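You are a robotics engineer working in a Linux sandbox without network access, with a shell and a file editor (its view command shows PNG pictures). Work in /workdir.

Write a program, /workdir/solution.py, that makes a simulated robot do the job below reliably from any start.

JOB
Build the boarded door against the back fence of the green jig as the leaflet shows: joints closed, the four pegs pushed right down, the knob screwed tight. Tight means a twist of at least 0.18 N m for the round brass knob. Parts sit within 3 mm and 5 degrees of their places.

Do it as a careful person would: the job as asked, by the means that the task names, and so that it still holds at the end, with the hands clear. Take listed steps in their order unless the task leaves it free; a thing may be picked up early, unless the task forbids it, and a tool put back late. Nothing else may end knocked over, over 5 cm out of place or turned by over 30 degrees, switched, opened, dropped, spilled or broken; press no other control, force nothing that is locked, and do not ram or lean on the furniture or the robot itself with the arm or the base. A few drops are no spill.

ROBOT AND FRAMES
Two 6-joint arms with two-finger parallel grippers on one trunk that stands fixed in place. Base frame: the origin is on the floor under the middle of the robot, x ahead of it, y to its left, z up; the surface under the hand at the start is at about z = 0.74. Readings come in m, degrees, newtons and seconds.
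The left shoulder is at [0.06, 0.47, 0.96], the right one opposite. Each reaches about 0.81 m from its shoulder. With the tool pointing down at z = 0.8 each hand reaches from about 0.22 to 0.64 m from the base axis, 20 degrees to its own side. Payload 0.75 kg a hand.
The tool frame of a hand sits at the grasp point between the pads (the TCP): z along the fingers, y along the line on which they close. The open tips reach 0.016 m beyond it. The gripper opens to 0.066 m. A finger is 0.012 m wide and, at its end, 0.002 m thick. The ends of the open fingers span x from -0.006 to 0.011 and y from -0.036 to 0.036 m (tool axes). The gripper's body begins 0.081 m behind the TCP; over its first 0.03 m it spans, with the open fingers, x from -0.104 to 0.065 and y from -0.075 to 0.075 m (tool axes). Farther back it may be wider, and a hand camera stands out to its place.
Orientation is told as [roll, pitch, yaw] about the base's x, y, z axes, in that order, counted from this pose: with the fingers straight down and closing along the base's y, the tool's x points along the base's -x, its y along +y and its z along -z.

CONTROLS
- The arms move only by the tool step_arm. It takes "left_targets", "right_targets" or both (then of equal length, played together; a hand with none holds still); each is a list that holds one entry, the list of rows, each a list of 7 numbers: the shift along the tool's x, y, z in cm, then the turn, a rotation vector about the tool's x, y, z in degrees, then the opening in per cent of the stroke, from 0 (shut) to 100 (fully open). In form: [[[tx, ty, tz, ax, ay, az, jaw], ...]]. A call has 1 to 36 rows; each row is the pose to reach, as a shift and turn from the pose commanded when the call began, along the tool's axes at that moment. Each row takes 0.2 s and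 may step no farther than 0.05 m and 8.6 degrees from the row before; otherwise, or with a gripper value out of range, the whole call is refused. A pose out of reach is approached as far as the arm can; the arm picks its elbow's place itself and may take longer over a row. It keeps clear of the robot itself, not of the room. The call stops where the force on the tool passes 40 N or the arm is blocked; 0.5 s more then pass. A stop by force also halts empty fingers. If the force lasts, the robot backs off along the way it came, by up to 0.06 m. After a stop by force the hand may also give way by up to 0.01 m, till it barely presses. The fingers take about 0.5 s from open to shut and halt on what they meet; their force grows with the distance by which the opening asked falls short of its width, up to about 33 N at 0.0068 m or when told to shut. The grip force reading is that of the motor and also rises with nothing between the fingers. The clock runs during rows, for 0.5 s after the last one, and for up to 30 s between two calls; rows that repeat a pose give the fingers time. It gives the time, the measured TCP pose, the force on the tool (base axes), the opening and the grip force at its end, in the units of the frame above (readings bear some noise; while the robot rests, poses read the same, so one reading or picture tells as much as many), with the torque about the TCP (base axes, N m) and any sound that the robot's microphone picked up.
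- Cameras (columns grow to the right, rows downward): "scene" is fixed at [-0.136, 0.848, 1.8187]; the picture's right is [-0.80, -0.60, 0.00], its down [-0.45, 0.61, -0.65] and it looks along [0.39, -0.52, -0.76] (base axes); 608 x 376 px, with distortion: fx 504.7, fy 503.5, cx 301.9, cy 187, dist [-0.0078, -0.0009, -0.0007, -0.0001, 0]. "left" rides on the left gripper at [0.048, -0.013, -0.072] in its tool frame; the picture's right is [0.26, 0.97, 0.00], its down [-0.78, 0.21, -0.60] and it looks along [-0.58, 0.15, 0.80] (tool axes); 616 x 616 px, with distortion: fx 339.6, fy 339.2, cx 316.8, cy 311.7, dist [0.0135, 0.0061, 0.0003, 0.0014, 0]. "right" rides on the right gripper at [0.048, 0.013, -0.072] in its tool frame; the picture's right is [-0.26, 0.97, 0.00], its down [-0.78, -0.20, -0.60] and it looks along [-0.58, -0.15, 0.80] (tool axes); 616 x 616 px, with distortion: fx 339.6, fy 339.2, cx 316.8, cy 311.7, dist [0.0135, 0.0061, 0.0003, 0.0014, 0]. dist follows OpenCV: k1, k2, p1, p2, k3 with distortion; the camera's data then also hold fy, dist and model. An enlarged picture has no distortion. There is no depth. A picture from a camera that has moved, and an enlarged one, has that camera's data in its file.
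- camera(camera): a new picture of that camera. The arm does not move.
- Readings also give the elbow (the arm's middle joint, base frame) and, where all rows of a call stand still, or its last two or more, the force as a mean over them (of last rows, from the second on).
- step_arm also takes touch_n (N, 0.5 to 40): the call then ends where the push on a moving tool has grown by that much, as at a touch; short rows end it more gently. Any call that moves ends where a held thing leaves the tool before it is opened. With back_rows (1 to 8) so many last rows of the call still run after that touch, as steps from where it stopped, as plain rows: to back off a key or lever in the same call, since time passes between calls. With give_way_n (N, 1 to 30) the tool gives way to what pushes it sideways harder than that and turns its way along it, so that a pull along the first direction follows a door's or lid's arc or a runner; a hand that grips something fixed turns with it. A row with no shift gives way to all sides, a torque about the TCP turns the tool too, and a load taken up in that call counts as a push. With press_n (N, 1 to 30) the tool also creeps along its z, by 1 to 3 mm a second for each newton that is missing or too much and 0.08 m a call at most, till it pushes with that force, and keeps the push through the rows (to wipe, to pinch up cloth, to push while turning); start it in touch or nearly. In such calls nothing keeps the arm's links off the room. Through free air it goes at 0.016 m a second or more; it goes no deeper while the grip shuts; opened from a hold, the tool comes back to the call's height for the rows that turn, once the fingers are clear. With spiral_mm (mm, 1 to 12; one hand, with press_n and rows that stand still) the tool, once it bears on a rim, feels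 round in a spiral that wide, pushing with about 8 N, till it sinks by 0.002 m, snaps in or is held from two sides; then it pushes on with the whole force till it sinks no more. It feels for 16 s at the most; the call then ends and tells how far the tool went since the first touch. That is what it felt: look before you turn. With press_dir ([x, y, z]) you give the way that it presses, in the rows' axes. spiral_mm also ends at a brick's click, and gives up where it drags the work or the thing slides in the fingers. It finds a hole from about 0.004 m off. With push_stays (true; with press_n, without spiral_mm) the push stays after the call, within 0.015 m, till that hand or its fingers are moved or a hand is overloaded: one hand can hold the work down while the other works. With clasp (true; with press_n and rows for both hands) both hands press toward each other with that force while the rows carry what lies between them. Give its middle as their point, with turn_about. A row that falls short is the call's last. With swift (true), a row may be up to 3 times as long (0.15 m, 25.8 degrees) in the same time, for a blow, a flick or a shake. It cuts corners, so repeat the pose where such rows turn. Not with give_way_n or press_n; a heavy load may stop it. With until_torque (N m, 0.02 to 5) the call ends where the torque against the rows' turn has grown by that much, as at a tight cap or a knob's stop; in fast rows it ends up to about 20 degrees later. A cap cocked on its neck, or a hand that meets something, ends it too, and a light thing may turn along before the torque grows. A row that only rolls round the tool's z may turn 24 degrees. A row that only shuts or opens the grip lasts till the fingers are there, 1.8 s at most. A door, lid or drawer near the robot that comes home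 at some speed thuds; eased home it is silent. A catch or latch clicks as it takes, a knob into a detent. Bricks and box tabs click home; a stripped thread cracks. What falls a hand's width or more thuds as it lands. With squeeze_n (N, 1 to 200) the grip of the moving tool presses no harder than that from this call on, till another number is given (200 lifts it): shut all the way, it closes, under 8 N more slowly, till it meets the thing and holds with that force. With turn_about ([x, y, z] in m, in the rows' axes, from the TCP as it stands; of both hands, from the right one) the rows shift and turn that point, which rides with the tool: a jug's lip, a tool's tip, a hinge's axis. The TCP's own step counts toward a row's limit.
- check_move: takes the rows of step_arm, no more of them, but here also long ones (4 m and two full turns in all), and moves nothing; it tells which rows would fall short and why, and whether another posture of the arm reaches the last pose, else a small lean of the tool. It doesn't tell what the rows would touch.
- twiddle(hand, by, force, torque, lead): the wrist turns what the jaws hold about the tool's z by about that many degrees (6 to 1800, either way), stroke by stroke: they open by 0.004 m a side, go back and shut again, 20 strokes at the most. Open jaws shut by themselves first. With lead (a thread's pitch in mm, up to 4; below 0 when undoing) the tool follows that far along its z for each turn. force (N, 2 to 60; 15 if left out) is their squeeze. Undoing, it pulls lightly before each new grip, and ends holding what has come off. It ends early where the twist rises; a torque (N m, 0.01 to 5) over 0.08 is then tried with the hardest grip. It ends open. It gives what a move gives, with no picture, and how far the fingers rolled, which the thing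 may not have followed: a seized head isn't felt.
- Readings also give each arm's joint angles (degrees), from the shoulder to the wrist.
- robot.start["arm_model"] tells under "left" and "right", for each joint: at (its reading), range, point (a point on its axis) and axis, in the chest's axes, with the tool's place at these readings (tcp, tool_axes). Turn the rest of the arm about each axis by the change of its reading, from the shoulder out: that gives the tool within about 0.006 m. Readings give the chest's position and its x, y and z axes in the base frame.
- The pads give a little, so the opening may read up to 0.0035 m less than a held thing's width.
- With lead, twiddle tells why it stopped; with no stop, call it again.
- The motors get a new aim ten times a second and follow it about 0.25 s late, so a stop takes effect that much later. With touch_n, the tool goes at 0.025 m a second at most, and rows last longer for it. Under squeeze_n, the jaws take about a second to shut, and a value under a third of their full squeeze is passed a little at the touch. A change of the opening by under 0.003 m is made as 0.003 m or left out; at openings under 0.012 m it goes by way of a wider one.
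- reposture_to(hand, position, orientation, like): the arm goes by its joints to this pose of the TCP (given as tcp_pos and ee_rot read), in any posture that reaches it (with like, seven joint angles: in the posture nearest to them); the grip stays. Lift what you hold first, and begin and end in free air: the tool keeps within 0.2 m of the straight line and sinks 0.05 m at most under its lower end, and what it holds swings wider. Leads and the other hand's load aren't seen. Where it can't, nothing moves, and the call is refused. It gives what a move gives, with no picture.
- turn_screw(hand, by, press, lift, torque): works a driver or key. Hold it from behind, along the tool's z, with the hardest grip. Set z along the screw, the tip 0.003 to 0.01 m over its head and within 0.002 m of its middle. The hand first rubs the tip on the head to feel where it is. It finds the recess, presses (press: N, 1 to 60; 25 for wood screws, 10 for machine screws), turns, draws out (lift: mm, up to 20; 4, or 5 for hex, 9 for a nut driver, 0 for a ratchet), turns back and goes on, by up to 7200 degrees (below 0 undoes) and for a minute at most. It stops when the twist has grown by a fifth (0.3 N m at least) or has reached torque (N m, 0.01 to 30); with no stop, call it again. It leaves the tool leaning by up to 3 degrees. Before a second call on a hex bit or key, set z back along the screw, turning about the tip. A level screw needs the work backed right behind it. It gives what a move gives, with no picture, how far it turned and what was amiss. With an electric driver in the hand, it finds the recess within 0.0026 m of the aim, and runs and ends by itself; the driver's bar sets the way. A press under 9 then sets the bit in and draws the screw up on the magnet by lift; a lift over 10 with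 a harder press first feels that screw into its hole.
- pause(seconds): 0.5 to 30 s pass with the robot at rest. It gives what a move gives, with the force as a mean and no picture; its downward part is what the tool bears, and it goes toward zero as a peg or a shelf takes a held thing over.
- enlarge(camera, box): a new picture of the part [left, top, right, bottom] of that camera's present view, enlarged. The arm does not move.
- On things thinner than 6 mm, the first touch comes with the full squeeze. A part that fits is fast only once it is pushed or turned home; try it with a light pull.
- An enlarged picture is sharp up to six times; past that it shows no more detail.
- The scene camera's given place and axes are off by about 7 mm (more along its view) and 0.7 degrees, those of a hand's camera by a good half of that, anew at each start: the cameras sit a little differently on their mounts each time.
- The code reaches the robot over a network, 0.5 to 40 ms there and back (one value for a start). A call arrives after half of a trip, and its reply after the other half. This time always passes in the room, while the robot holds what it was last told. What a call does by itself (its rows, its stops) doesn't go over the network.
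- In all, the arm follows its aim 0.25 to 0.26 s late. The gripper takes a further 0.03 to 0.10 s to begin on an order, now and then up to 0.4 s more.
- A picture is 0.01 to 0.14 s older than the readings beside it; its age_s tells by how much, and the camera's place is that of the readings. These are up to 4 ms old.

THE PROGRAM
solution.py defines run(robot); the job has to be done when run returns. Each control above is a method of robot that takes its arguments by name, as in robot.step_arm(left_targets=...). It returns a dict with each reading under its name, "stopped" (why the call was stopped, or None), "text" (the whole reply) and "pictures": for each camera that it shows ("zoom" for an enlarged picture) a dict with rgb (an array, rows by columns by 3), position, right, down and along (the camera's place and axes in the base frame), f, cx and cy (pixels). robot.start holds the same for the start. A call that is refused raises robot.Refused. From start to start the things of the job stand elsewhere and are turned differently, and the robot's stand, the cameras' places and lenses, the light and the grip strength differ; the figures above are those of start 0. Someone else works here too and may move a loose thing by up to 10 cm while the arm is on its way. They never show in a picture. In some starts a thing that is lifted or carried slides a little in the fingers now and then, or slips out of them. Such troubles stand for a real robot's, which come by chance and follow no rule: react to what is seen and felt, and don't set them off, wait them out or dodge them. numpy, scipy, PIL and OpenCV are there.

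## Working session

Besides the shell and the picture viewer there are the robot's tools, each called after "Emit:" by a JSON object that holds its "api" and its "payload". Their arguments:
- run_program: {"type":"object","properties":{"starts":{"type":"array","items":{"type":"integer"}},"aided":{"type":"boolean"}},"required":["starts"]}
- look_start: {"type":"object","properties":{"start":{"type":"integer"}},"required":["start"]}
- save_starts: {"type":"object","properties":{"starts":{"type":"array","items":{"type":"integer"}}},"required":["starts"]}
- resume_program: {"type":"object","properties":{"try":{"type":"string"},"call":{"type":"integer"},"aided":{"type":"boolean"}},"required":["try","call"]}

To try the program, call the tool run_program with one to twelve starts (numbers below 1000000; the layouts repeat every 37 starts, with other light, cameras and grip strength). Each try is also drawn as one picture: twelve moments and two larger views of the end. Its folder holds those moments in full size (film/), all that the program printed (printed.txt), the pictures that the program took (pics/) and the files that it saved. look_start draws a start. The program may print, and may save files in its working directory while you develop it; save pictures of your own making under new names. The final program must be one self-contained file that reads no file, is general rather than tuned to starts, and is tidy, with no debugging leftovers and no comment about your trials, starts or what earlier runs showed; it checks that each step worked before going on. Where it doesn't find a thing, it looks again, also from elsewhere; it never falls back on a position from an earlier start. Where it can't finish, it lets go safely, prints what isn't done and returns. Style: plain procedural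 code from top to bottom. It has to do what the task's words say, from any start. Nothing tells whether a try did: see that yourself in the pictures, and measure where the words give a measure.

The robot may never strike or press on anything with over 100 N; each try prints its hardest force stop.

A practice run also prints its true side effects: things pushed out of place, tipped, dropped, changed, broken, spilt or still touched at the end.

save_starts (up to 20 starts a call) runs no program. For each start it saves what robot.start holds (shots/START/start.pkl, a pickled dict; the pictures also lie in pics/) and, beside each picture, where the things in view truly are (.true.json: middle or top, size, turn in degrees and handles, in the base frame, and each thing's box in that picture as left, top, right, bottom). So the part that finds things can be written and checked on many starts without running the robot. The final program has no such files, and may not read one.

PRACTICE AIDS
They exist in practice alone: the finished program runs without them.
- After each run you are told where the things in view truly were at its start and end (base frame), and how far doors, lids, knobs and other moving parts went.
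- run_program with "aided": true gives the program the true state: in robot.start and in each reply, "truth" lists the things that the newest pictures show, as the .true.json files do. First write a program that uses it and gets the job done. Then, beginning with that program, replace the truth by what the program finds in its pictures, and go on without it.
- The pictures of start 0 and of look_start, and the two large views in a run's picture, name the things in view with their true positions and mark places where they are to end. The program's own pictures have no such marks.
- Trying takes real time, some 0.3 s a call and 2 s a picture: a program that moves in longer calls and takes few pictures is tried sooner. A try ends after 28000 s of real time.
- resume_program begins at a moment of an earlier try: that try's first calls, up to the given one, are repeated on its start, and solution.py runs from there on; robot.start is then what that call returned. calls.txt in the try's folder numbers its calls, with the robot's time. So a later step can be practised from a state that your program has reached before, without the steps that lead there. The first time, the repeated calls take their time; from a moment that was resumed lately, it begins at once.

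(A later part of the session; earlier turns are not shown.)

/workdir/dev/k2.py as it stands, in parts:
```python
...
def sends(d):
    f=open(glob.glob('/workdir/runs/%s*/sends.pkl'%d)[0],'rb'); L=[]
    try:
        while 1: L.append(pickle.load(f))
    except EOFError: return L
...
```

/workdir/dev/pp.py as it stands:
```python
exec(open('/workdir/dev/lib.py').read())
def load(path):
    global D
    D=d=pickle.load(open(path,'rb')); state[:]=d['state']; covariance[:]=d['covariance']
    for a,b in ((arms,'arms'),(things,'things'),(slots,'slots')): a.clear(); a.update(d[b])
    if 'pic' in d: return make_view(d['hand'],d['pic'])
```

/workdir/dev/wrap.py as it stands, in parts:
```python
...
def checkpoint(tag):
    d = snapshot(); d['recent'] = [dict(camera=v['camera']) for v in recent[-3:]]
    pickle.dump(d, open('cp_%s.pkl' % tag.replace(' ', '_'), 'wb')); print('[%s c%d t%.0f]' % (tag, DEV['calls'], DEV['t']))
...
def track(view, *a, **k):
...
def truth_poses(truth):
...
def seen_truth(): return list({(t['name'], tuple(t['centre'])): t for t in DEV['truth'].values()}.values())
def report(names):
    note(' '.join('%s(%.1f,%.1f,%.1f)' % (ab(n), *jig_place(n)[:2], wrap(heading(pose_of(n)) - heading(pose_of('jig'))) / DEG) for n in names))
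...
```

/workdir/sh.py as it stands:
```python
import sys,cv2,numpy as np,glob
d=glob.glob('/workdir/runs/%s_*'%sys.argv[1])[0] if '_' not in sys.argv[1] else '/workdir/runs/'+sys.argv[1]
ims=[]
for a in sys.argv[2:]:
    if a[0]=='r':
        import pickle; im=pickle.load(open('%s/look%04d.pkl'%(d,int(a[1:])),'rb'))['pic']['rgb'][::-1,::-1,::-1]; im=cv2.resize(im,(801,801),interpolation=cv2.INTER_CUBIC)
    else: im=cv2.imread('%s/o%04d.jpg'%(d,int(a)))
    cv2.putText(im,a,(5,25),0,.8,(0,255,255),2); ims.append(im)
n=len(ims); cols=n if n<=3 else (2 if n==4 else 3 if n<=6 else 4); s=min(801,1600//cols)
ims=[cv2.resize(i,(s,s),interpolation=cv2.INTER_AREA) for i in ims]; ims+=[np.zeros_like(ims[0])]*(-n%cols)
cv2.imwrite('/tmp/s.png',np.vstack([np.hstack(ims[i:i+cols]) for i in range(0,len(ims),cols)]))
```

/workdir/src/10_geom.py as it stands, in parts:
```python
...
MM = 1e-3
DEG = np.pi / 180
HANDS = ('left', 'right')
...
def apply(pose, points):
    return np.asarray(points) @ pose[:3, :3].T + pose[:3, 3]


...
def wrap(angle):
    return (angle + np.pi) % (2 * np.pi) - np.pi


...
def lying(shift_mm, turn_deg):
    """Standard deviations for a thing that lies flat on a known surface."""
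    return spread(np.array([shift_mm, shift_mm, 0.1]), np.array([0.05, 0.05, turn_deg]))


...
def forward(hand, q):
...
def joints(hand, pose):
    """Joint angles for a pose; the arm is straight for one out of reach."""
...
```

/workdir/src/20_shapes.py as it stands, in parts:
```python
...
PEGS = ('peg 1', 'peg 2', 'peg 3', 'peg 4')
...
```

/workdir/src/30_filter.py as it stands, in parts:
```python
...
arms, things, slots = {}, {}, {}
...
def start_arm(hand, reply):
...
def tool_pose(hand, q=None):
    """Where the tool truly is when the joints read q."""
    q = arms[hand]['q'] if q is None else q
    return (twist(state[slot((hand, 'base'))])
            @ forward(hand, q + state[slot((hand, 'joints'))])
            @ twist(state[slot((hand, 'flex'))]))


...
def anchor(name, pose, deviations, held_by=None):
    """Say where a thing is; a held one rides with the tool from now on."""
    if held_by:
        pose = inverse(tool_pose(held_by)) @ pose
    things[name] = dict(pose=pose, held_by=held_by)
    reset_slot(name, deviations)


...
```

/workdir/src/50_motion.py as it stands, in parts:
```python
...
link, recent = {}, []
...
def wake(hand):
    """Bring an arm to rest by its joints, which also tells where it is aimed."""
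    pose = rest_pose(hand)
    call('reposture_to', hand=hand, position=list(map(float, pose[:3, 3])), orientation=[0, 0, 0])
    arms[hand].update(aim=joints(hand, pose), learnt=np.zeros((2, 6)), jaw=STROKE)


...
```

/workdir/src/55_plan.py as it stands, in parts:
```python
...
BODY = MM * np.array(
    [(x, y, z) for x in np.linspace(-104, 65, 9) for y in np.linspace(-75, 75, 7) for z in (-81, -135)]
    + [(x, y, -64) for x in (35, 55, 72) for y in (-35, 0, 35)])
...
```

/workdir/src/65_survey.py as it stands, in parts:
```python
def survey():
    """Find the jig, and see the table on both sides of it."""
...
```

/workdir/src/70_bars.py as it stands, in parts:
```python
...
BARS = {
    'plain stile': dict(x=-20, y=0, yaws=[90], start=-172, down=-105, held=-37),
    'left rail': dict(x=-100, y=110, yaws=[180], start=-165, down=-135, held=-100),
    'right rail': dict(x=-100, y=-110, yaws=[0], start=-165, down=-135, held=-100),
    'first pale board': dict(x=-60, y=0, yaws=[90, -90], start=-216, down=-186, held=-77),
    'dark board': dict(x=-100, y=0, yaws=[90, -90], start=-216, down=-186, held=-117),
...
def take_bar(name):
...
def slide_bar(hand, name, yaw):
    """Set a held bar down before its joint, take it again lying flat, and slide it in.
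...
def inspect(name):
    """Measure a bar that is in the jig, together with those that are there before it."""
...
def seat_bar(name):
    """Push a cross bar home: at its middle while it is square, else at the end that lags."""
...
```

Emit:
{"api": "resume_program", "payload": {"try": "017_start0", "call": 203, "aided": true}}

```text
start 0: the program crashed; ended at 402 s after 19 calls; force stops 1, the hardest at 40 N; side effects: none; picture: runs/018_start0/film.png
truly, at the start (base frame, m): plain stile middle [0.47, 0.273, 0.75], turned 2.0 degrees; studded stile middle [0.416, -0.109, 0.758], turned 3.0 degrees; door rail middle [0.427, 0.367, 0.75], turned -85.0 degrees; door rail middle [0.439, -0.198, 0.75], turned -76.0 degrees; pale door board middle [0.45, 0.437, 0.748], turned -2.0 degrees; dark door board middle [0.456, 0.523, 0.748], turned 10.0 degrees; pale door board middle [0.461, -0.344, 0.748], turned 129.0 degrees; walnut peg middle [0.635, 0.482, 0.764], turned -92.0 degrees; walnut peg middle [0.634, 0.448, 0.764], turned -92.0 degrees; walnut peg middle [0.633, 0.414, 0.764], turned -92.0 degrees; walnut peg middle [0.632, 0.38, 0.764], turned -92.0 degrees; brass knob rose middle [0.677, -0.125, 0.768], turned -101.0 degrees; round brass knob middle [0.665, -0.183, 0.781], turned -101.0 degrees; knob block middle [0.671, -0.154, 0.755], turned -101.0 degrees
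truly, at the end (base frame, m): plain stile middle [0.575, 0.076, 0.762], turned -90.0 degrees; studded stile middle [0.416, -0.109, 0.758], turned 3.0 degrees; door rail middle [0.495, 0.186, 0.762], turned -90.0 degrees; door rail middle [0.495, -0.035, 0.762], turned 91.0 degrees; pale door board middle [0.471, 0.063, 0.76], turned 45.0 degrees; dark door board middle [0.456, 0.523, 0.748], turned 10.0 degrees; pale door board middle [0.461, -0.344, 0.748], turned 129.0 degrees; walnut peg middle [0.635, 0.482, 0.764], turned -92.0 degrees; walnut peg middle [0.634, 0.448, 0.764], turned -92.0 degrees; walnut peg middle [0.633, 0.414, 0.764], turned -92.0 degrees; walnut peg middle [0.632, 0.38, 0.764], turned -92.0 degrees; brass knob rose middle [0.677, -0.125, 0.768], turned -101.0 degrees; round brass knob middle [0.665, -0.183, 0.781], turned -101.0 degrees; leaflet middle [0.788, 0.163, 0.873], turned -85.0 degrees; short lattice strip middle [0.465, -0.614, 0.758], turned 0.0 degrees; knob block middle [0.671, -0.154, 0.755], turned -101.0 degrees
Traceback (most recent call last):
  File "solution.py", line 1451, in run
    inspect(name); note(shortfalls(name))
    ~~~~~~~^^^^^^
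  File "solution.py", line 1316, in inspect
    raise Trouble('the %s is not where it was put' % name)
<run_path>.Trouble: the dark board is not where it was put
```

View /workdir/runs/018_start0/film.png

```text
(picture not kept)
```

```bash
cd /workdir && ls runs/018_start0 | head -30; wc -l runs/01[78]_start0/calls.txt; head -3 runs/017_start0/calls.txt | cut -c1-200; tail -3 runs/017_start0/calls.txt | cut -c1-200; head -3 runs/018_start0/calls.txt | cut -c1-200;  sed -n '200,206p' runs/018_start0/calls.txt | cut -c1-200; cat runs/018_start0/printed.txt | head -5; head runs/018_start0/trace.txt
```

```text
calls.txt
film
film.png
look0214.pkl
look0218.pkl
look0222.pkl
o0214.jpg
o0218.jpg
o0222.jpg
pics
printed.txt
sends.pkl
solution.py
trace.txt
 209 runs/017_start0/calls.txt
 222 runs/018_start0/calls.txt
 431 total
1 1.9 s reposture_to
2 3.5 s reposture_to
3 7.0 s step_arm
207 375.8 s step_arm
208 377.3 s step_arm
209 378.8 s step_arm
1 1.9 s reposture_to
2 3.5 s reposture_to
3 7.0 s step_arm
200 358.6 s step_arm
201 359.6 s pause
202 361.2 s step_arm
203 362.7 s step_arm
204 363.7 s pause
205 364.7 s step_arm
206 365.8 s step_arm
Traceback (most recent call last):
c205 t365 glide left [443.9  77.2 810.2] miss [5.  3.1 9.6] 6.3 F [-8.   8.4  0.3] o 0.0
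c207 t367 glide left [449.5  79.5 854.8] miss [  0.2   0.4 -31.4] 0.5 F [-7.1  6.7  1.8] o 46.7
c208 t368 glide left [449.7  79.9 830. ] miss [  2.8  -1.4 -24.4] 0.5 F [-2.7  2.3  0.9] o 46.7
c209 t372 glide left [460.1   7.3 908.4] miss [  2.6   5.  -36.1] 1.6 F [ 4.5 -4.5 -1.8] o 46.7
c210 t374 glide left [460.1   7.3 908.4] miss [  2.1   2.9 -28.8] 0.8 F [ 0.   1.  -2.7] o 46.7
c211 t375 glide left [460.1   7.3 908.4] miss [  1.2   1.4 -23.6] 0.5 F [ 0.3  1.5 -4.2] o 46.7
c212 t377 glide left [460.1   7.3 908.4] miss [  1.   -0.1 -15.9] 0.4 F [ 0.8 -0.5 -3.1] o 46.7
c214 t378   v214 j:0.99 ps:0.74 lr:0.83 rr:0.95 fpb:0.27 db:0.20 /9
c214 t378   v214 j:0.99 ps:0.75 lr:0.80 rr:0.95 fpb:0.29 /14
c214 t378   v214 j:0.99 ps:0.75 lr:0.81 rr:0.95 /6
```

```bash
cd /workdir && cat > dev/x2.py <<'EOF'
def run(robot):
    link['robot'] = robot
    for h in HANDS: start_arm(h, robot.start)
    for h in HANDS: wake(h)
    survey()
    for n, T in truth_poses(seen_truth()).items(): anchor(n, T, lying(1.5, 1))
    for v in recent: track(v, [n for n in things if n not in PEGS and n != 'jig'])
    checkpoint('survey')
    for name in BARS:
        hand, yaw = take_bar(name)
        if not slide_bar(hand, name, yaw) or 'rail' in name: inspect(name)
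        if 'rail' not in name: seat_bar(name)
        checkpoint(name)
    report(BARS)
EOF
./mk x2
```

```text
(no output)
```

Emit:
{"api": "run_program", "payload": {"starts": [0], "aided": true}}

```text
start 0: the program crashed; ended at 489 s after 268 calls; force stops 0; side effects: none; picture: runs/019_start0/film.png
truly, at the start (base frame, m): plain stile middle [0.47, 0.273, 0.75], turned 2.0 degrees; studded stile middle [0.416, -0.109, 0.758], turned 3.0 degrees; door rail middle [0.427, 0.367, 0.75], turned -85.0 degrees; door rail middle [0.439, -0.198, 0.75], turned -76.0 degrees; pale door board middle [0.45, 0.437, 0.748], turned -2.0 degrees; dark door board middle [0.456, 0.523, 0.748], turned 10.0 degrees; pale door board middle [0.461, -0.344, 0.748], turned 129.0 degrees; walnut peg middle [0.635, 0.482, 0.764], turned -92.0 degrees; walnut peg middle [0.634, 0.448, 0.764], turned -92.0 degrees; walnut peg middle [0.633, 0.414, 0.764], turned -92.0 degrees; walnut peg middle [0.632, 0.38, 0.764], turned -92.0 degrees; brass knob rose middle [0.677, -0.125, 0.768], turned -101.0 degrees; round brass knob middle [0.665, -0.183, 0.781], turned -101.0 degrees; knob block middle [0.671, -0.154, 0.755], turned -101.0 degrees
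truly, at the end (base frame, m): plain stile middle [0.575, 0.075, 0.762], turned -90.0 degrees; studded stile middle [0.412, -0.11, 0.758], turned -9.0 degrees; door rail middle [0.495, 0.185, 0.762], turned -90.0 degrees; door rail middle [0.495, -0.036, 0.762], turned 90.0 degrees; pale door board middle [0.535, 0.074, 0.76], turned 90.0 degrees; dark door board middle [0.496, 0.075, 0.76], turned 90.0 degrees; pale door board middle [0.456, 0.075, 0.76], turned -90.0 degrees; walnut peg middle [0.635, 0.482, 0.764], turned -92.0 degrees; walnut peg middle [0.634, 0.448, 0.764], turned -92.0 degrees; walnut peg middle [0.633, 0.414, 0.764], turned -92.0 degrees; walnut peg middle [0.632, 0.38, 0.764], turned -92.0 degrees; brass knob rose middle [0.677, -0.125, 0.768], turned -101.0 degrees; round brass knob middle [0.665, -0.183, 0.781], turned -101.0 degrees; knob block middle [0.671, -0.154, 0.755], turned -101.0 degrees; peg block middle [0.634, 0.431, 0.749], turned -92.0 degrees; leaflet middle [0.788, 0.163, 0.873], turned -85.0 degrees
[survey c31 t68]
   down [-104.9   -1.2    0. ]
   stroke -90.9 [-90.9  -0.8   0.1] [-8.8  5.3  2.1]
   stroke -58.9 [-58.4  -1.1   0.3] [-11.6   5.3   2.2]
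   stroke -52 [-53.   -0.9   0.3] [-9.8  6.4  0.7]
   push left [-1.9 -2.7  1.3] [-11.    6.4   3.9]
   squeeze left [-1.6 -2.7  1. ] [-12.1  -5.    5.7]
   seat -0.0 33.0 0 1.6 -> [-0.6 -0.5]
[plain stile c73 t147]
   down [-134.8   -0.9    0.2]
   stroke -120.8 [-120.8   -0.5    0.1] [-7.2  3.7  3.1]
   stroke -100 [-100.8   -0.5    0.1] [-8.7  4.3  3.2]
   squeezed [-100.7   -0.2   -0.2] [-20.1   6.9   3.3]
[left rail c102 t190]
   down [-134.1    0.6    0.1]
   stroke -120.1 [-118.3   -0.4    0.1] [-6.6 -6.7  0.9]
   stroke -100 [-100.7   -0.4   -0.3] [-5.5 -3.8  3.4]
   squeezed [-100.6   -0.2   -0.4] [-13.1  -1.7   3.3]
[right rail c140 t257]
   down [-185.     3.2    0.2]
   stroke -171.0 [-169.1    1.7    0.1] [-6.5  4.5  2.6]
   stroke -137.1 [-135.8    1.9    0.5] [-8.2  7.9  2.1]
   stroke -103.8 [-101.4    2.     0.2] [-8.5  6.7  2.1]
   stroke -77 [-75.5   2.1  -0. ] [-10.1   8.2   2.9]
   push left [-1.9  0.5 -2.6] [-9.8  6.   1.6]
   squeeze left [-1.4 -0.5 -1.4] [-20.6   6.2   2.4]
   seat -0.0 15.5 0 1.4 -> [-0.9 -0.9]
[first pale board c181 t329]
   down [-185.    -0.4    0.2]
   stroke -171.0 [-169.2    2.3    0.1] [-5.4  5.2  2.7]
   stroke -137.2 [-135.5    1.5   -0.1] [-6.   5.6  1.4]
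   stroke -117 [-114.6    1.6    0.2] [-8.2  6.5  1.1]
   push left [-1.4  0.3 -1. ] [-9.6  6.8  1.4]
   squeeze left [-0.9  0.5 -0.5] [-14.9  -0.5  -2.8]
   seat -0.0 14.6 0 0.9 -> [-0.6 -0.9]
[dark board c222 t397]
   down [-185.7   -1.5    0.1]
   stroke -171.7 [-171.    -1.8   -0. ] [-9.4 -9.9  3.5]
   push left [-0.1  2.  -0.1] [-7.2  5.7  4.1]
   squeeze left [0.6 1.3 0.6] [-21.6   6.4   3.7]
   seat -0.0 31.0 0 0 -> [-1.2 -1. ]
[last pale board c263 t477]
Traceback (most recent call last):
  File "solution.py", line 1450, in run
    hand, yaw = take_bar(name)
                ~~~~~~~~^^^^^^
  File "solution.py", line 1215, in take_bar
    raise Trouble('the %s is not there' % name)
<run_path>.Trouble: the studded stile is not there
```

```bash
cd /workdir && sed -n '/^c22[3-9]/,$p' runs/019_start0/trace.txt | cut -c1-150; ls runs/019_start0/o0*.jpg | tail -8
```

```text
c223 t402 glide left [ 300.  460. 1000.] miss [-0.1 -0.1  0.8] 0.2 F [ 3.7 -1.3  0.4] o 66.1
c225 t407 glide right [ 444.3 -325.3  830. ] miss [-0.3  0.9 -0.7] 0.1 F [-4.8 -2.6  1.6] o 66.1
c226 t409 glide right [ 444.3 -325.3  805.4] miss [ 0.1 -0.9 -0.5] 0.2 F [0.9 1.3 1.9] o 66.1
c228 t410   v228 lpb:0.98 /0
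c228 t410     err lpb(-0.7,-0.9)
c229 t412 glide right [ 444.1 -325.1  780.4] miss [-0.3 -0.1 -0.8] 0.3 F [1.  1.3 2.1] o 58.0
c230 t413 glide right [ 444.1 -325.1  760.4] miss [-0.3  0.2  0.7] 0.2 F [-3.5 -3.8  2.9] o 58.0
c233 t417 glide right [ 444.8 -323.7  830. ] miss [-0.5 -0.8 -2.5] 0.2 F [-1.1 -0.1 -4.5] o 38.6
c236 t430 glide right [378.7  48.8 830. ] miss [-0.8 -1.  -3.3] 0.5 F [-5.1 -7.5  0.4] o 38.6
c237 t431 glide right [378.7  48.8 784.9] miss [-0.1  0.2  1.7] 0.3 F [0.4 1.2 3.5] o 38.6
c238 t431   v238 j:0.94 rr:0.48 /2
c238 t431   v238 j:0.94 /1
c238 t431   v238 lpb:0.92 /34
c238 t431     err lpb(-0.4,0.2)
c239 t433 glide right [379.6  51.5 779.6] miss [ 0.4 -0.5 -0.1] 0.0 F [-6.2 -9.3  1. ] o 38.6
c240 t436 glide right [409.6  51.5 778.7] miss [-2.   0.4 -0.8] 0.6 F [-9.  -9.3  2.4] o 38.6
c241 t437 glide right [409.6  51.5 776.2] miss [-0.5  1.   1.1] 0.2 F [-6.6 -7.   2.5] o 38.6
c243 t439   v243 j:0.98 rr:0.72 db:1.00 lpb:0.88 /5
c243 t439     err rr(-0.5,0.1) db(-0.5,-0.6) lpb(-0.8,-0.5)
c246 t443 glide right [423.8  53.7 777.3] miss [ 0.7 -0.6  1. ] 0.1 F [-9.4 -9.9  3.5] o 38.6
c248 t447 glide right [424.   52.7 813.1] miss [0.4 0.1 2. ] 0.1 F [-2.5 -1.3 -2.4] o 46.7
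c249 t448 glide right [424.4  52.8 830. ] miss [0.5 0.5 1.1] 0.2 F [ 0.7  1.2 -2.2] o 46.7
c251 t454 glide right [ 300. -460. 1000.] miss [-0.6  0.1 -0.6] 0.4 F [-0.7  0.9 -4.4] o 46.7
c252 t458 glide left [390.7  76.7 830. ] miss [ 0.2 -0.9 -0.4] 0.1 F [-3.7  5.7  1.1] o 66.1
c253 t459 glide left [390.7  76.7 800.7] miss [ 0.4 -0.2  0.7] 0.2 F [ 0.2 -1.3  2.6] o 66.1
c255 t462 glide left [390.7  76.7 775.7] miss [ 0.5  0.2 -0.3] 0.2 F [0.5 0.5 2. ] o 0.0
c256 t465 glide left [431.2  76.7 775.8] miss [-1.6  2.  -0.1] 0.6 F [-7.2  5.7  4.1] o 0.0
c257 t466 glide left [432.6  76.7 775.8] miss [-2.3  1.3  0.6] 0.5 F [-21.6   6.4   3.7] o 0.0
c258 t468 glide left [422.3  77.9 776.4] miss [ 1.9 -0.3  1.5] 0.2 F [ 4.8 -5.6 -3.4] o 0.0
c259 t469 glide left [424.2  77.6 807.9] miss [-0.3 -0.4  0.6] 0.3 F [ 0.5 -0.8 -2.6] o 0.0
c260 t471 glide left [423.9  77.2 830. ] miss [-1.3  0.7 -0.6] 0.3 F [-0.3 -0.6 -3.2] o 0.0
c261 t476 glide left [476.5  28.1 967.6] miss [0.3 0.3 2.8] 0.4 F [ 0.4 -0.5 -2.9] o 0.0
c263 t477   v263 j:0.98 ps:0.66 lr:0.88 rr:0.79 fpb:0.92 db:0.80 lpb:1.00 /6
c263 t477     err ps(0.4,-0.5) lr(-0.3,0.5) rr(-0.6,-0.5) fpb(1.3,0.7) db(-0.1,0.6) lpb(-0.2,0.1)
c264 t482 glide left [ 300.  460. 1000.] miss [-1.6  0.1 -0.6] 0.2 F [ 4.8 -1.6  1.6] o 66.1
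c265 t486 glide right [ 424.  -108.8  830. ] miss [-1.  -0.3 -1.6] 0.3 F [-8.3 -7.4  0.2] o 46.7
c266 t487 glide right [ 424.  -108.8  806.2] miss [-0.3 -1.1 -2.1] 0.5 F [-2.6 -2.1  1.6] o 46.7
c268 t489   v268 j:0.86 ps:0.62 rr:0.66 /12
c268 t489     err ps(0.5,-0.6) rr(-0.6,-0.1)
c268 t489   v268 ss:0.17 /16
runs/019_start0/o0194.jpg
runs/019_start0/o0201.jpg
runs/019_start0/o0222.jpg
runs/019_start0/o0228.jpg
runs/019_start0/o0238.jpg
runs/019_start0/o0243.jpg
runs/019_start0/o0263.jpg
runs/019_start0/o0268.jpg
```

```bash
cd /workdir && python3 sh.py 019 222 238 263 268; python3 - <<'EOF'
import pickle,glob
for f in sorted(glob.glob('/workdir/runs/019_start0/look*.pkl')):
    d=pickle.load(open(f,'rb'))
    for t in d['seen'] or []:
        if t['name']=='studded stile': print(f[-8:-4],t['centre'],t['yaw'],end=' | ')
EOF
```

```text
0004 [0.416, -0.109, 0.758] 3.0 | 0006 [0.416, -0.109, 0.758] 3.0 | 0010 [0.416, -0.109, 0.758] 3.0 | 0012 [0.416, -0.109, 0.758] 3.0 | 0015 [0.416, -0.109, 0.758] 3.0 | 0017 [0.416, -0.109, 0.758] 3.0 | 0020 [0.416, -0.109, 0.758] 3.0 | 0022 [0.416, -0.109, 0.758] 3.0 | 0025 [0.416, -0.109, 0.758] 3.0 | 0027 [0.416, -0.109, 0.758] 3.0 | 0029 [0.416, -0.109, 0.758] 3.0 | 0031 [0.416, -0.109, 0.758] 3.0 | 0036 [0.416, -0.109, 0.758] 3.0 | 0044 [0.416, -0.109, 0.758] 3.0 | 0049 [0.416, -0.109, 0.758] 3.0 | 0069 [0.416, -0.109, 0.758] 3.0 | 0071 [0.416, -0.109, 0.758] 3.0 | 0073 [0.416, -0.109, 0.758] 3.0 | 0077 [0.416, -0.109, 0.758] 3.0 | 0085 [0.416, -0.109, 0.758] 3.0 | 0090 [0.416, -0.109, 0.758] 3.0 | 0102 [0.416, -0.109, 0.758] 3.0 | 0108 [0.416, -0.109, 0.758] 3.0 | 0120 [0.416, -0.109, 0.758] 3.0 | 0125 [0.416, -0.109, 0.758] 3.0 | 0138 [0.416, -0.109, 0.758] 3.0 | 0140 [0.416, -0.109, 0.758] 3.0 | 0146 [0.416, -0.109, 0.758] 3.0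 | 0155 [0.416, -0.109, 0.758] 3.0 | 0160 [0.416, -0.109, 0.758] 3.0 | 0181 [0.416, -0.109, 0.758] 3.0 | 0185 [0.416, -0.109, 0.758] 3.0 | 0194 [0.416, -0.109, 0.758] 3.0 | 0201 [0.416, -0.109, 0.758] 3.0 | 0222 [0.416, -0.109, 0.758] 3.0 | 0228 [0.416, -0.109, 0.758] 3.0 | 0238 [0.412, -0.11, 0.758] -9.0 | 0243 [0.412, -0.11, 0.758] -9.0 | 0263 [0.412, -0.11, 0.758] -9.0 | 0268 [0.412, -0.11, 0.758] -9.0 | 
```

View /tmp/s.png

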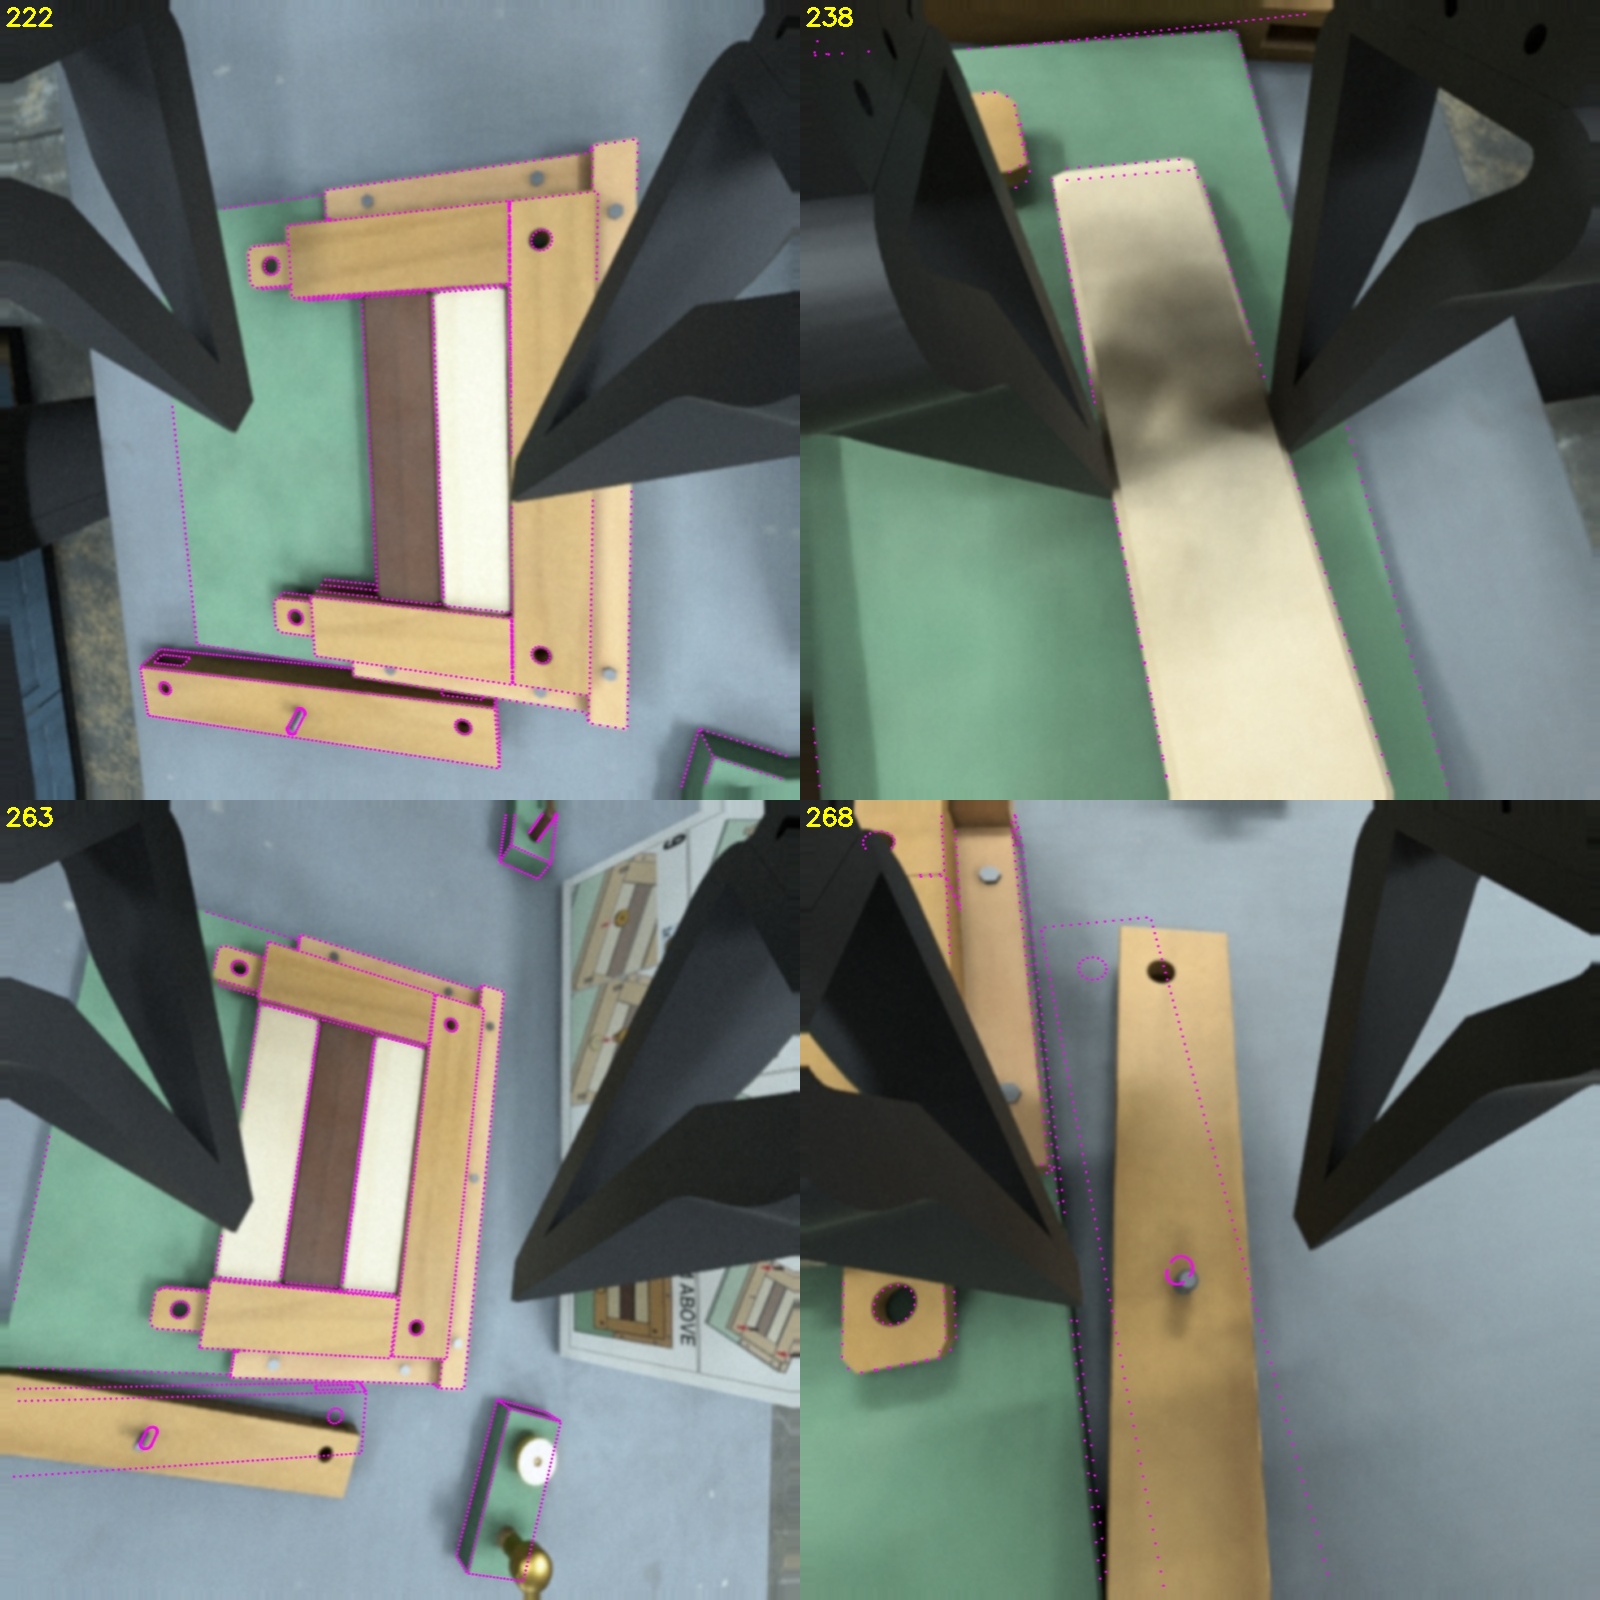

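```bash
cd /workdir && export OMP_NUM_THREADS=1 && cat dev/lib.py | head -20; cat > /tmp/a.py <<'EOF'
exec(open('/workdir/dev/pp.py').read())
load('runs/019_start0/look0238.pkl')
f=open('runs/019_start0/sends.pkl','rb'); E={}
while True:
    try: e=pickle.load(f); E[e['n']]=e
    except EOFError: break
a,b=E[233]['q'],E[236]['q']; print(a/DEG,b/DEG)
hand='right'; held=things['last pale board']['pose']
C=np.array([(x,y,0) for x in (-96,96) for y in (-20,20)])*MM
for s in np.linspace(0,1,11):
    q=a+s*(b-a); P=forward(hand,q); P[:3,3]=(1-s)*forward(hand,a)[:3,3]+s*forward(hand,b)[:3,3]
    q=q+wrap(joints(hand,P)-q); T=tool_pose(hand,q)
    c=apply(T@held,C); B=apply(T,BODY)
    print('%.1f'%s,(q/DEG).round(),(c[c[:,2].argmin()]*1e3).round(),(B[B[:,2].argmin()]*1e3).round())
EOF
python3 /tmp/a.py
```

```text
import glob,pickle,sys,time,os
for _f in sorted(glob.glob('/workdir/src/*.py')): exec(compile(open(_f).read(),_f,'exec'))
np.set_printoptions(precision=2,suppress=True,linewidth=170)
def overlay(view,names=None,scale=1.5,mask=True):
    im=cv2.resize(view['rgb'].clip(0,255).astype(np.uint8),None,fx=scale,fy=scale,interpolation=cv2.INTER_CUBIC)
    for n in names or things:
        C=inverse(camera_pose(view['hand'],view['q']))@pose_of(n)
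        _,px,_,_=visible_edges(view,SHAPES[n],C,scene_in(view,things))
        for u,v in (px+.5)*scale-.5: cv2.circle(im,(int(u*16),int(v*16)),10,(255,0,255),-1,cv2.LINE_AA,4)
    if mask:
        cs,_=cv2.findContours(cv2.resize(view['clear'],None,fx=scale,fy=scale).astype(np.uint8),cv2.RETR_LIST,cv2.CHAIN_APPROX_NONE); cv2.drawContours(im,cs,-1,(0,255,255),1)
    return im[::-1,::-1]
def sheet(ims,cols,out,size=None):
    ims=[cv2.resize(np.ascontiguousarray(i),(size,size*i.shape[0]//i.shape[1]),interpolation=cv2.INTER_AREA) if size else i for i in ims]
    ims+= [np.zeros_like(ims[0])]*(-len(ims)%cols)
    cv2.imwrite(out,np.vstack([np.hstack(ims[i:i+cols]) for i in range(0,len(ims),cols)])[...,::-1])
def reset():
    state[:]=0; covariance[:]=0; arms.clear(); things.clear(); slots.clear()
def truth_poses(truth):
    out={}; pegs=list(PEGS)
[ 33.32  23.87 109.92 -36.4   49.91 -70.88] [ 52.81  46.36  67.61  23.32  46.07 129.64]
0.0 [ 33.  24. 110. -36.  50. -71.] [ 537. -406.  805.] [ 304. -271.  850.]
0.1 [ 36.  25. 107. -30.  50. -50.] [ 463. -404.  789.] [ 321. -193.  851.]
0.2 [ 39.  26. 104. -24.  50. -30.] [ 418. -360.  768.] [ 352. -126.  864.]
0.3 [ 41.  27. 100. -18.  50.  -9.] [ 378. -301.  750.] [ 364. -219.  880.]
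0.4 [ 43.  29.  97. -13.  49.  12.] [ 346. -227.  737.] [ 329. -192.  875.]
0.5 [45. 31. 93. -7. 49. 32.] [ 326. -147.  735.] [ 322. -129.  876.]
0.6 [47. 33. 89. -1. 48. 52.] [ 317. -104.  736.] [ 322. -138.  875.]
0.7 [49. 36. 84.  5. 47. 71.] [309. -23. 747.] [311. -77. 880.]
0.8 [50. 39. 79. 11. 46. 91.] [315.  52. 765.] [ 402. -172.  867.]
0.9 [ 52.  42.  74.  17.  46. 110.] [332. 117. 786.] [ 350. -135.  853.]
1.0 [ 53.  46.  68.  23.  46. 130.] [358. 170. 804.] [453. -82. 850.]
```

```bash
cd /workdir && ls -ld --time-style=full-iso runs/006_*/calls.txt runs/006_*/solution.py runs/005_start0/calls.txt | awk '{print $7,$9}' | sort; wc -l runs/006_start1/calls.txt; cat runs/013_start0/solution.py | tail -30; ls runs/013_start0; cat dev/fitdim.py dev/j2.py
```

```text
00:00:00.000000000 runs/005_start0/calls.txt
00:00:00.000000000 runs/006_start1/calls.txt
00:00:00.000000000 runs/006_start10/calls.txt
00:00:00.000000000 runs/006_start11/calls.txt
00:00:00.000000000 runs/006_start13/calls.txt
00:00:00.000000000 runs/006_start16/calls.txt
00:00:00.000000000 runs/006_start18/calls.txt
00:00:00.000000000 runs/006_start19/calls.txt
00:00:00.000000000 runs/006_start2/calls.txt
00:00:00.000000000 runs/006_start3/calls.txt
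00:00:00.000000000 runs/006_start5/calls.txt
00:00:00.000000000 runs/006_start6/calls.txt
00:00:00.000000000 runs/006_start7/calls.txt
18:50:11.673955604 runs/006_start5/solution.py
18:50:12.383211251 runs/006_start7/solution.py
18:50:12.948640326 runs/006_start2/solution.py
18:50:13.096607042 runs/006_start1/solution.py
18:50:45.521051583 runs/006_start18/solution.py
18:50:52.635410742 runs/006_start3/solution.py
18:50:52.803111182 runs/006_start10/solution.py
18:50:52.948427606 runs/006_start11/solution.py
18:51:24.320013225 runs/006_start13/solution.py
18:51:28.213087459 runs/006_start16/solution.py
18:51:32.272163622 runs/006_start6/solution.py
18:51:33.272435878 runs/006_start19/solution.py
32 runs/006_start1/calls.txt
        elif n=='brass knob rose' and 'rose' in SHAPES: out['rose']=frame(p)
        elif n=='round brass knob' and 'knob' in SHAPES: out['knob']=frame(p)
    return out
def seen_truth(): return list({(t['name'], tuple(t['centre'])): t for t in DEV['truth'].values()}.values())
def report(names):
    note(' '.join('%s(%.1f,%.1f,%.1f)' % (ab(n), *jig_place(n)[:2], wrap(heading(pose_of(n)) - heading(pose_of('jig'))) / DEG) for n in names))
def resume(robot, path):
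    link['robot'] = robot; d = pickle.load(open('/workdir/runs/' + path, 'rb')); restore(d); recent[:] = d['recent']
_send = send
def send(aims, **k):
    r = _send(aims, **k)
    with open('sends.pkl', 'ab') as f:
        for h in aims: a = arms[h]; pickle.dump(dict(n=DEV['calls'], hand=h, aim=aims[h][-1], q=a['q'], F=a['force'], M=a['moment'], ways=a.get('ways'), learnt=a['learnt'].copy(), stopped=r), f)
    return r
def run(robot):
    resume(robot, '011_start0/cp_plain_stile.pkl')
    def zoom(h, P, r, tag):
        v = look(h); c = project(v, apply(inverse(v['camera']), P)); b = [int(x) for x in (*(c - r), *(c + r))]
        z = robot.enlarge(camera=h, box=b)['pictures']['zoom']; DEV['calls'] += 1; pickle.dump(z, open(tag + '.pkl', 'wb'))
        cv2.imwrite(tag + '.png', np.clip(255 * (z['rgb'][::-1, ::-1, ::-1] / 255.) ** .6, 0, 255).astype(np.uint8))
    h = 'left'; P = in_jig(-40, 110, 10)[:3, 3]
    for i, (d, lean) in enumerate(((50, -25), (90, -30))):
        travel(h, tool_at(in_jig(-40 - d, 110, 9)[:3, 3], 0, lean * DEG)); zoom(h, P, 60, 'm%d' % i)
    for i, (n, loc) in enumerate((('left rail', (75, 0, 10)), ('left rail', (-65, 10, 10)), ('first pale board', (92, 0, 8)), ('dark board', (-92, 0, 8)))):
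        P = apply(pose_of(n), np.array(loc) * MM)
        look_at([P], .13, (35, 30, 35, 55)[i] * DEG, heading(pose_of(n)) + (-.9, 2.0, 1.1, 2.2)[i], hands=[h]); zoom(h, P, 70, 'm%d' % (i + 2))
    P = apply(pose_of('peg 2'), [0, 0, .02]); look_at([P], .15, 30 * DEG, np.pi, hands=[h]); zoom(h, P, 110, 'm6')
    h = 'right'; K = pose_of('knob block')
    for i, (x, st, b) in enumerate(((29.5, 20, np.pi), (-29.5, 20, np.pi), (29.5, 75, None), (-29.5, 75, None), (0, 45, -1.5))):
        P = apply(K, np.array([x, 0, 35]) * MM); v = look_at([P], .14, st * DEG, b, hands=[h]); track(v, ['knob block']); zoom(h, P, 110 if x == 0 else 75, 'm%d' % (i + 7))
calls.txt
film
film.png
look0072.pkl
look0077.pkl
look0082.pkl
look0083.pkl
look0089.pkl
look0090.pkl
look0095.pkl
look0096.pkl
look0102.pkl
look0103.pkl
look0108.pkl
look0109.pkl
look0115.pkl
look0116.pkl
look0121.pkl
look0122.pkl
look0127.pkl
look0128.pkl
look0134.pkl
look0135.pkl
look0140.pkl
look0141.pkl
m0.pkl
m0.png
m1.pkl
m1.png
m10.pkl
m10.png
m11.pkl
m11.png
m2.pkl
m2.png
m3.pkl
m3.png
m4.pkl
m4.png
m5.pkl
m5.png
m6.pkl
m6.png
m7.pkl
m7.png
m8.pkl
m8.png
m9.pkl
m9.png
o0115.jpg
o0121.jpg
o0127.jpg
o0134.jpg
o0140.jpg
pics
printed.txt
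sends.pkl
solution.py
trace.txt
exec(open('/workdir/dev/pp.py').read())
def fitdim(V,builders,P,free_things,iters=(3,2.5,2,1.5,1.5,1.2),sig=2.0):
    """V: views with 'camera' and 'poses' (name->pose). builders: name -> f(P). joint GN on P, cameras, thing poses."""
    keys=list(P); nk=len(keys); P0=dict(P); names=list(free_things); N=nk+6*len(names)+6*len(V)
    prior=np.r_[np.full(nk,sig),*[free_things[n] for n in names],*[spread(2,.6)]*len(V)]; x=np.zeros(N)
    for reach in iters:
        P={k:P0[k]+x[i] for i,k in enumerate(keys)}
        for n,b in builders.items(): SHAPES[n]=b(P)
        pert={n:[b({**P,k:P[k]+1e-3}) for k in keys] for n,b in builders.items()}
        H=np.diag(1/prior**2); g=-x/prior**2; tot=[]
        for j,v in enumerate(V):
            cs=slice(nk+6*len(names)+6*j,nk+6*len(names)+6*j+6); C=v['camera']@twist(x[cs])
            ps={n:(T@twist(x[nk+6*names.index(n):][:6]) if n in names else T) for n,T in v['poses'].items()}
            sc=[(SHAPES[n],inverse(C)@T) for n,T in ps.items()]
            for n,(sh,T) in zip(ps,sc):
                if n not in names: continue
                pts,px,nr,flow=visible_edges(v,sh,T,sc)
                if len(pts)<8: continue
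                miss,cl=nearest_edges(v,px,nr,reach); A=np.zeros((len(pts),N)); i=nk+6*names.index(n)
                A[:,i:i+6]=np.einsum('ni,nij->nj',nr,flow)
                for a,st in enumerate(1e-6*np.eye(6)): A[:,cs.start+a]=((project(v,apply(inverse(twist(st))@T,pts))-px)*nr).sum(1)/1e-6
                if n in builders:
                    allp=outline_of(sh,T)[0]; idx=np.array([np.argmin(((allp-p)**2).sum(1)) for p in pts])
                    for a,s2 in enumerate(pert[n]):
                        p2=outline_of(s2,T)[0]
                        if len(p2)==len(allp) and np.abs(p2-allp).max()<1e-4: A[:,a]=((project(v,apply(T,p2[idx]))-px)*nr).sum(1)/1e-3
                w=cl/(1+(miss/(.3*reach))**2)*min(1,60/len(pts))/.5**2; H+=A.T@(A*w[:,None]); g+=A.T@(w*miss); tot.append(np.mean((abs(miss)<.9)&(cl>0)))
        x+=np.linalg.solve(H,g)
    sd=np.sqrt(np.diag(np.linalg.inv(H))); P={k:P0[k]+x[i] for i,k in enumerate(keys)}
    print(' '.join('%s %.2f±%.2f'%(k,P[k],sd[i]) for i,k in enumerate(keys)),'found %.2f'%np.mean(tot))
    for j,v in enumerate(V):
        v['camera']=v['camera']@twist(x[nk+6*len(names)+6*j:][:6]); v['poses']={n:(T@twist(x[nk+6*names.index(n):][:6]) if n in names else T) for n,T in v['poses'].items()}
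    return P
def show(v,scale=1.3,box=None):
    im=cv2.resize(v['rgb'].clip(0,255).astype(np.uint8),None,fx=scale,fy=scale,interpolation=cv2.INTER_CUBIC); sc=[(SHAPES[n],inverse(v['camera'])@T) for n,T in v['poses'].items()]
    for s,T in sc:
        for a,b in (visible_edges(v,s,T,sc)[1]+.5)*scale-.5: cv2.circle(im,(int(a*16),int(b*16)),12,(255,0,255),-1,cv2.LINE_AA,4)
    if box is not None:
        c=(project(v,apply(inverse(v['camera']),box[0]))*scale).astype(int); r=box[1]; im=np.pad(im,((r,r),(r,r),(0,0)))[c[1]:c[1]+2*r,c[0]:c[0]+2*r]
    return im[::-1,::-1]
exec(open('/workdir/dev/fitdim.py').read())
ns=(4,6,10,13,16,18,21,23,25,27,32,34,41)
V=[load('runs/009_start0/look%04d.pkl'%n) for n in ns]
load('runs/009_start0/cp_survey.pkl'); S0=state.copy(); C0=covariance.copy(); PS={n:pose_of(n) for n in things}; PS['jig']=shifted(PS['jig'],[.003,0,0])
for v in V:
    state[:]=S0; covariance[:]=C0; reset_slot((v['hand'],'flex'),FLEX); track(v,list(n for n in things if n not in PEGS)); v['poses']=PS
def jig(P):
    W=P['W']; plate, back = rect(P['front'], P['bx'], -W, W), rect(0, P['bx'], -P['BW'], P['BW'])
    solids = [prism(plate, -12, 0), prism(back, 0, P['bh'], 'fence')]
    lines = block(plate, -12, 0) + loop(back, P['bh']) + posts(back, 0, P['bh'])+path([(0, -131), (0, 131)], 0)
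    for side in (-1, 1):
        fence = [(x, side * y) for x, y in ((0, P['in']), (P['lead'], P['in']), (P['end'], P['wide']), (P['end'], P['out']), (0, P['out']))]
        solids.append(prism(fence, 0, P['sh'], 'fence')); lines += path(fence, P['sh']) + path(fence[:4], 0) + posts(fence[2:4], 0, P['sh'])
    return drawing('green', (280, 303, 20), solids, lines, pitch=4)
def stile(P,studded):
    body = rect(-P['sl'], P['sl'], -P['sw'], P['sw']); lines = block(body, 0, P['st'])
    for x in (-P['hx'], P['hx']):
        lines += loop(circle(x, P['hy'], P['hr']), P['st'])
        mouth = [(a, P['sw'], z) for a, z in rect(x - P['mw'], x + P['mw'], P['m0'], P['m1'])]
        lines += list(zip(mouth, mouth[1:] + mouth[:1]))
    return drawing('wood', (260, 40, 20), [prism(body, 0, P['st'])], lines, [lathe([(3, 20), (3, 34), (2, 35)])] if studded else [])
def rail(P):
    body = rect(-P['rl'], P['rl'], -P['rw'], P['rw']); solids = [prism(body, 0, P['rt'])]
    lines = loop(body, 0) + loop(body, P['rt']) + posts(body[:2], 0, 20)+path(body[2:], 6.3) + path(body[2:], 13.7)
    for end in (-1, 1):
        L,w,c=P['tl'],P['tw'],P['tc']; tenon = [(end * x, y) for x, y in ((60, -w), (L-c, -w), (L, c-w), (L, w-c), (L-c, w), (60, w))]
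        solids.append(prism(tenon, P['t0'], P['t1'])); lines += loop(tenon, P['t1']) + path(tenon, P['t0'])+ loop(circle(end * P['thx'], 0, P['thr']), P['t1'])
    return drawing('wood', (180, 40, 20), solids, lines)
def board(P,colour):
    body, top = rect(-P['bl'],P['bl'], -P['bw'],P['bw']), rect(-P['bl'],P['bl'], -18, 18)
    lines = loop(body, 0) + posts(body, 0, 14)+path(body[:2], P['bs']) + path(body[2:], P['bs'])+path(top[1:3], P['bt']) + path([top[3], top[0]], P['bt'])
    for end in (-1, 1):
        for z in (P['g0'], P['g1']): lines += path([(end * P['gl'], -17), (end * P['gl'], 17)], z)
    return drawing(colour, (192, 40, 16), [prism(body, 0, P['bs']), prism(top, 0, P['bt']), prism(rect(-P['gl'],P['gl'], -17, 17), P['g0'], P['g1'])], lines)
P=dict(W=151.2,front=-263,bx=19.7,BW=151.2,bh=14.5,lead=-119,end=-139,wide=136.5,out=151.2,sh=8,sl=130,sw=20,st=20,hx=110,hy=5,hr=5.25,mw=12.5,m0=5.5,m1=14.5,rl=60,rw=20,rt=20,tl=90,tw=12,tc=3,t0=6.7,t1=13.3,thx=75,thr=5.3,bl=89.3,bw=20,bs=14,bt=16,g0=7,g1=13,gl=96); P['in']=130.7
B={'jig':jig,'plain stile':lambda P:stile(P,0),'studded stile':lambda P:stile(P,1),'left rail':rail,'right rail':rail,'dark board':lambda P:board(P,'dark'),'first pale board':lambda P:board(P,'pale'),'last pale board':lambda P:board(P,'pale')}
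if __name__=='__main__':
    F={n:lying(.7,.5) for n in PS if n not in PEGS}; F['jig']=lying(2,.5)
    P=fitdim(V,B,P,F); print(V[0]['poses']['jig'][:3,3]*1e3)
    sheet([show(V[i]) for i in(1,8)],2,'/tmp/s.png')
```

```bash
cd /workdir && python3 - <<'EOF'
import cv2,numpy as np
ims=[cv2.resize(cv2.imread('runs/013_start0/m%d.png'%i),(500,500),interpolation=cv2.INTER_AREA) for i in range(6,12)]
cv2.imwrite('/tmp/s.png',np.vstack([np.hstack(ims[:3]),np.hstack(ims[3:])]))
EOF
```

```text
(no output)
```

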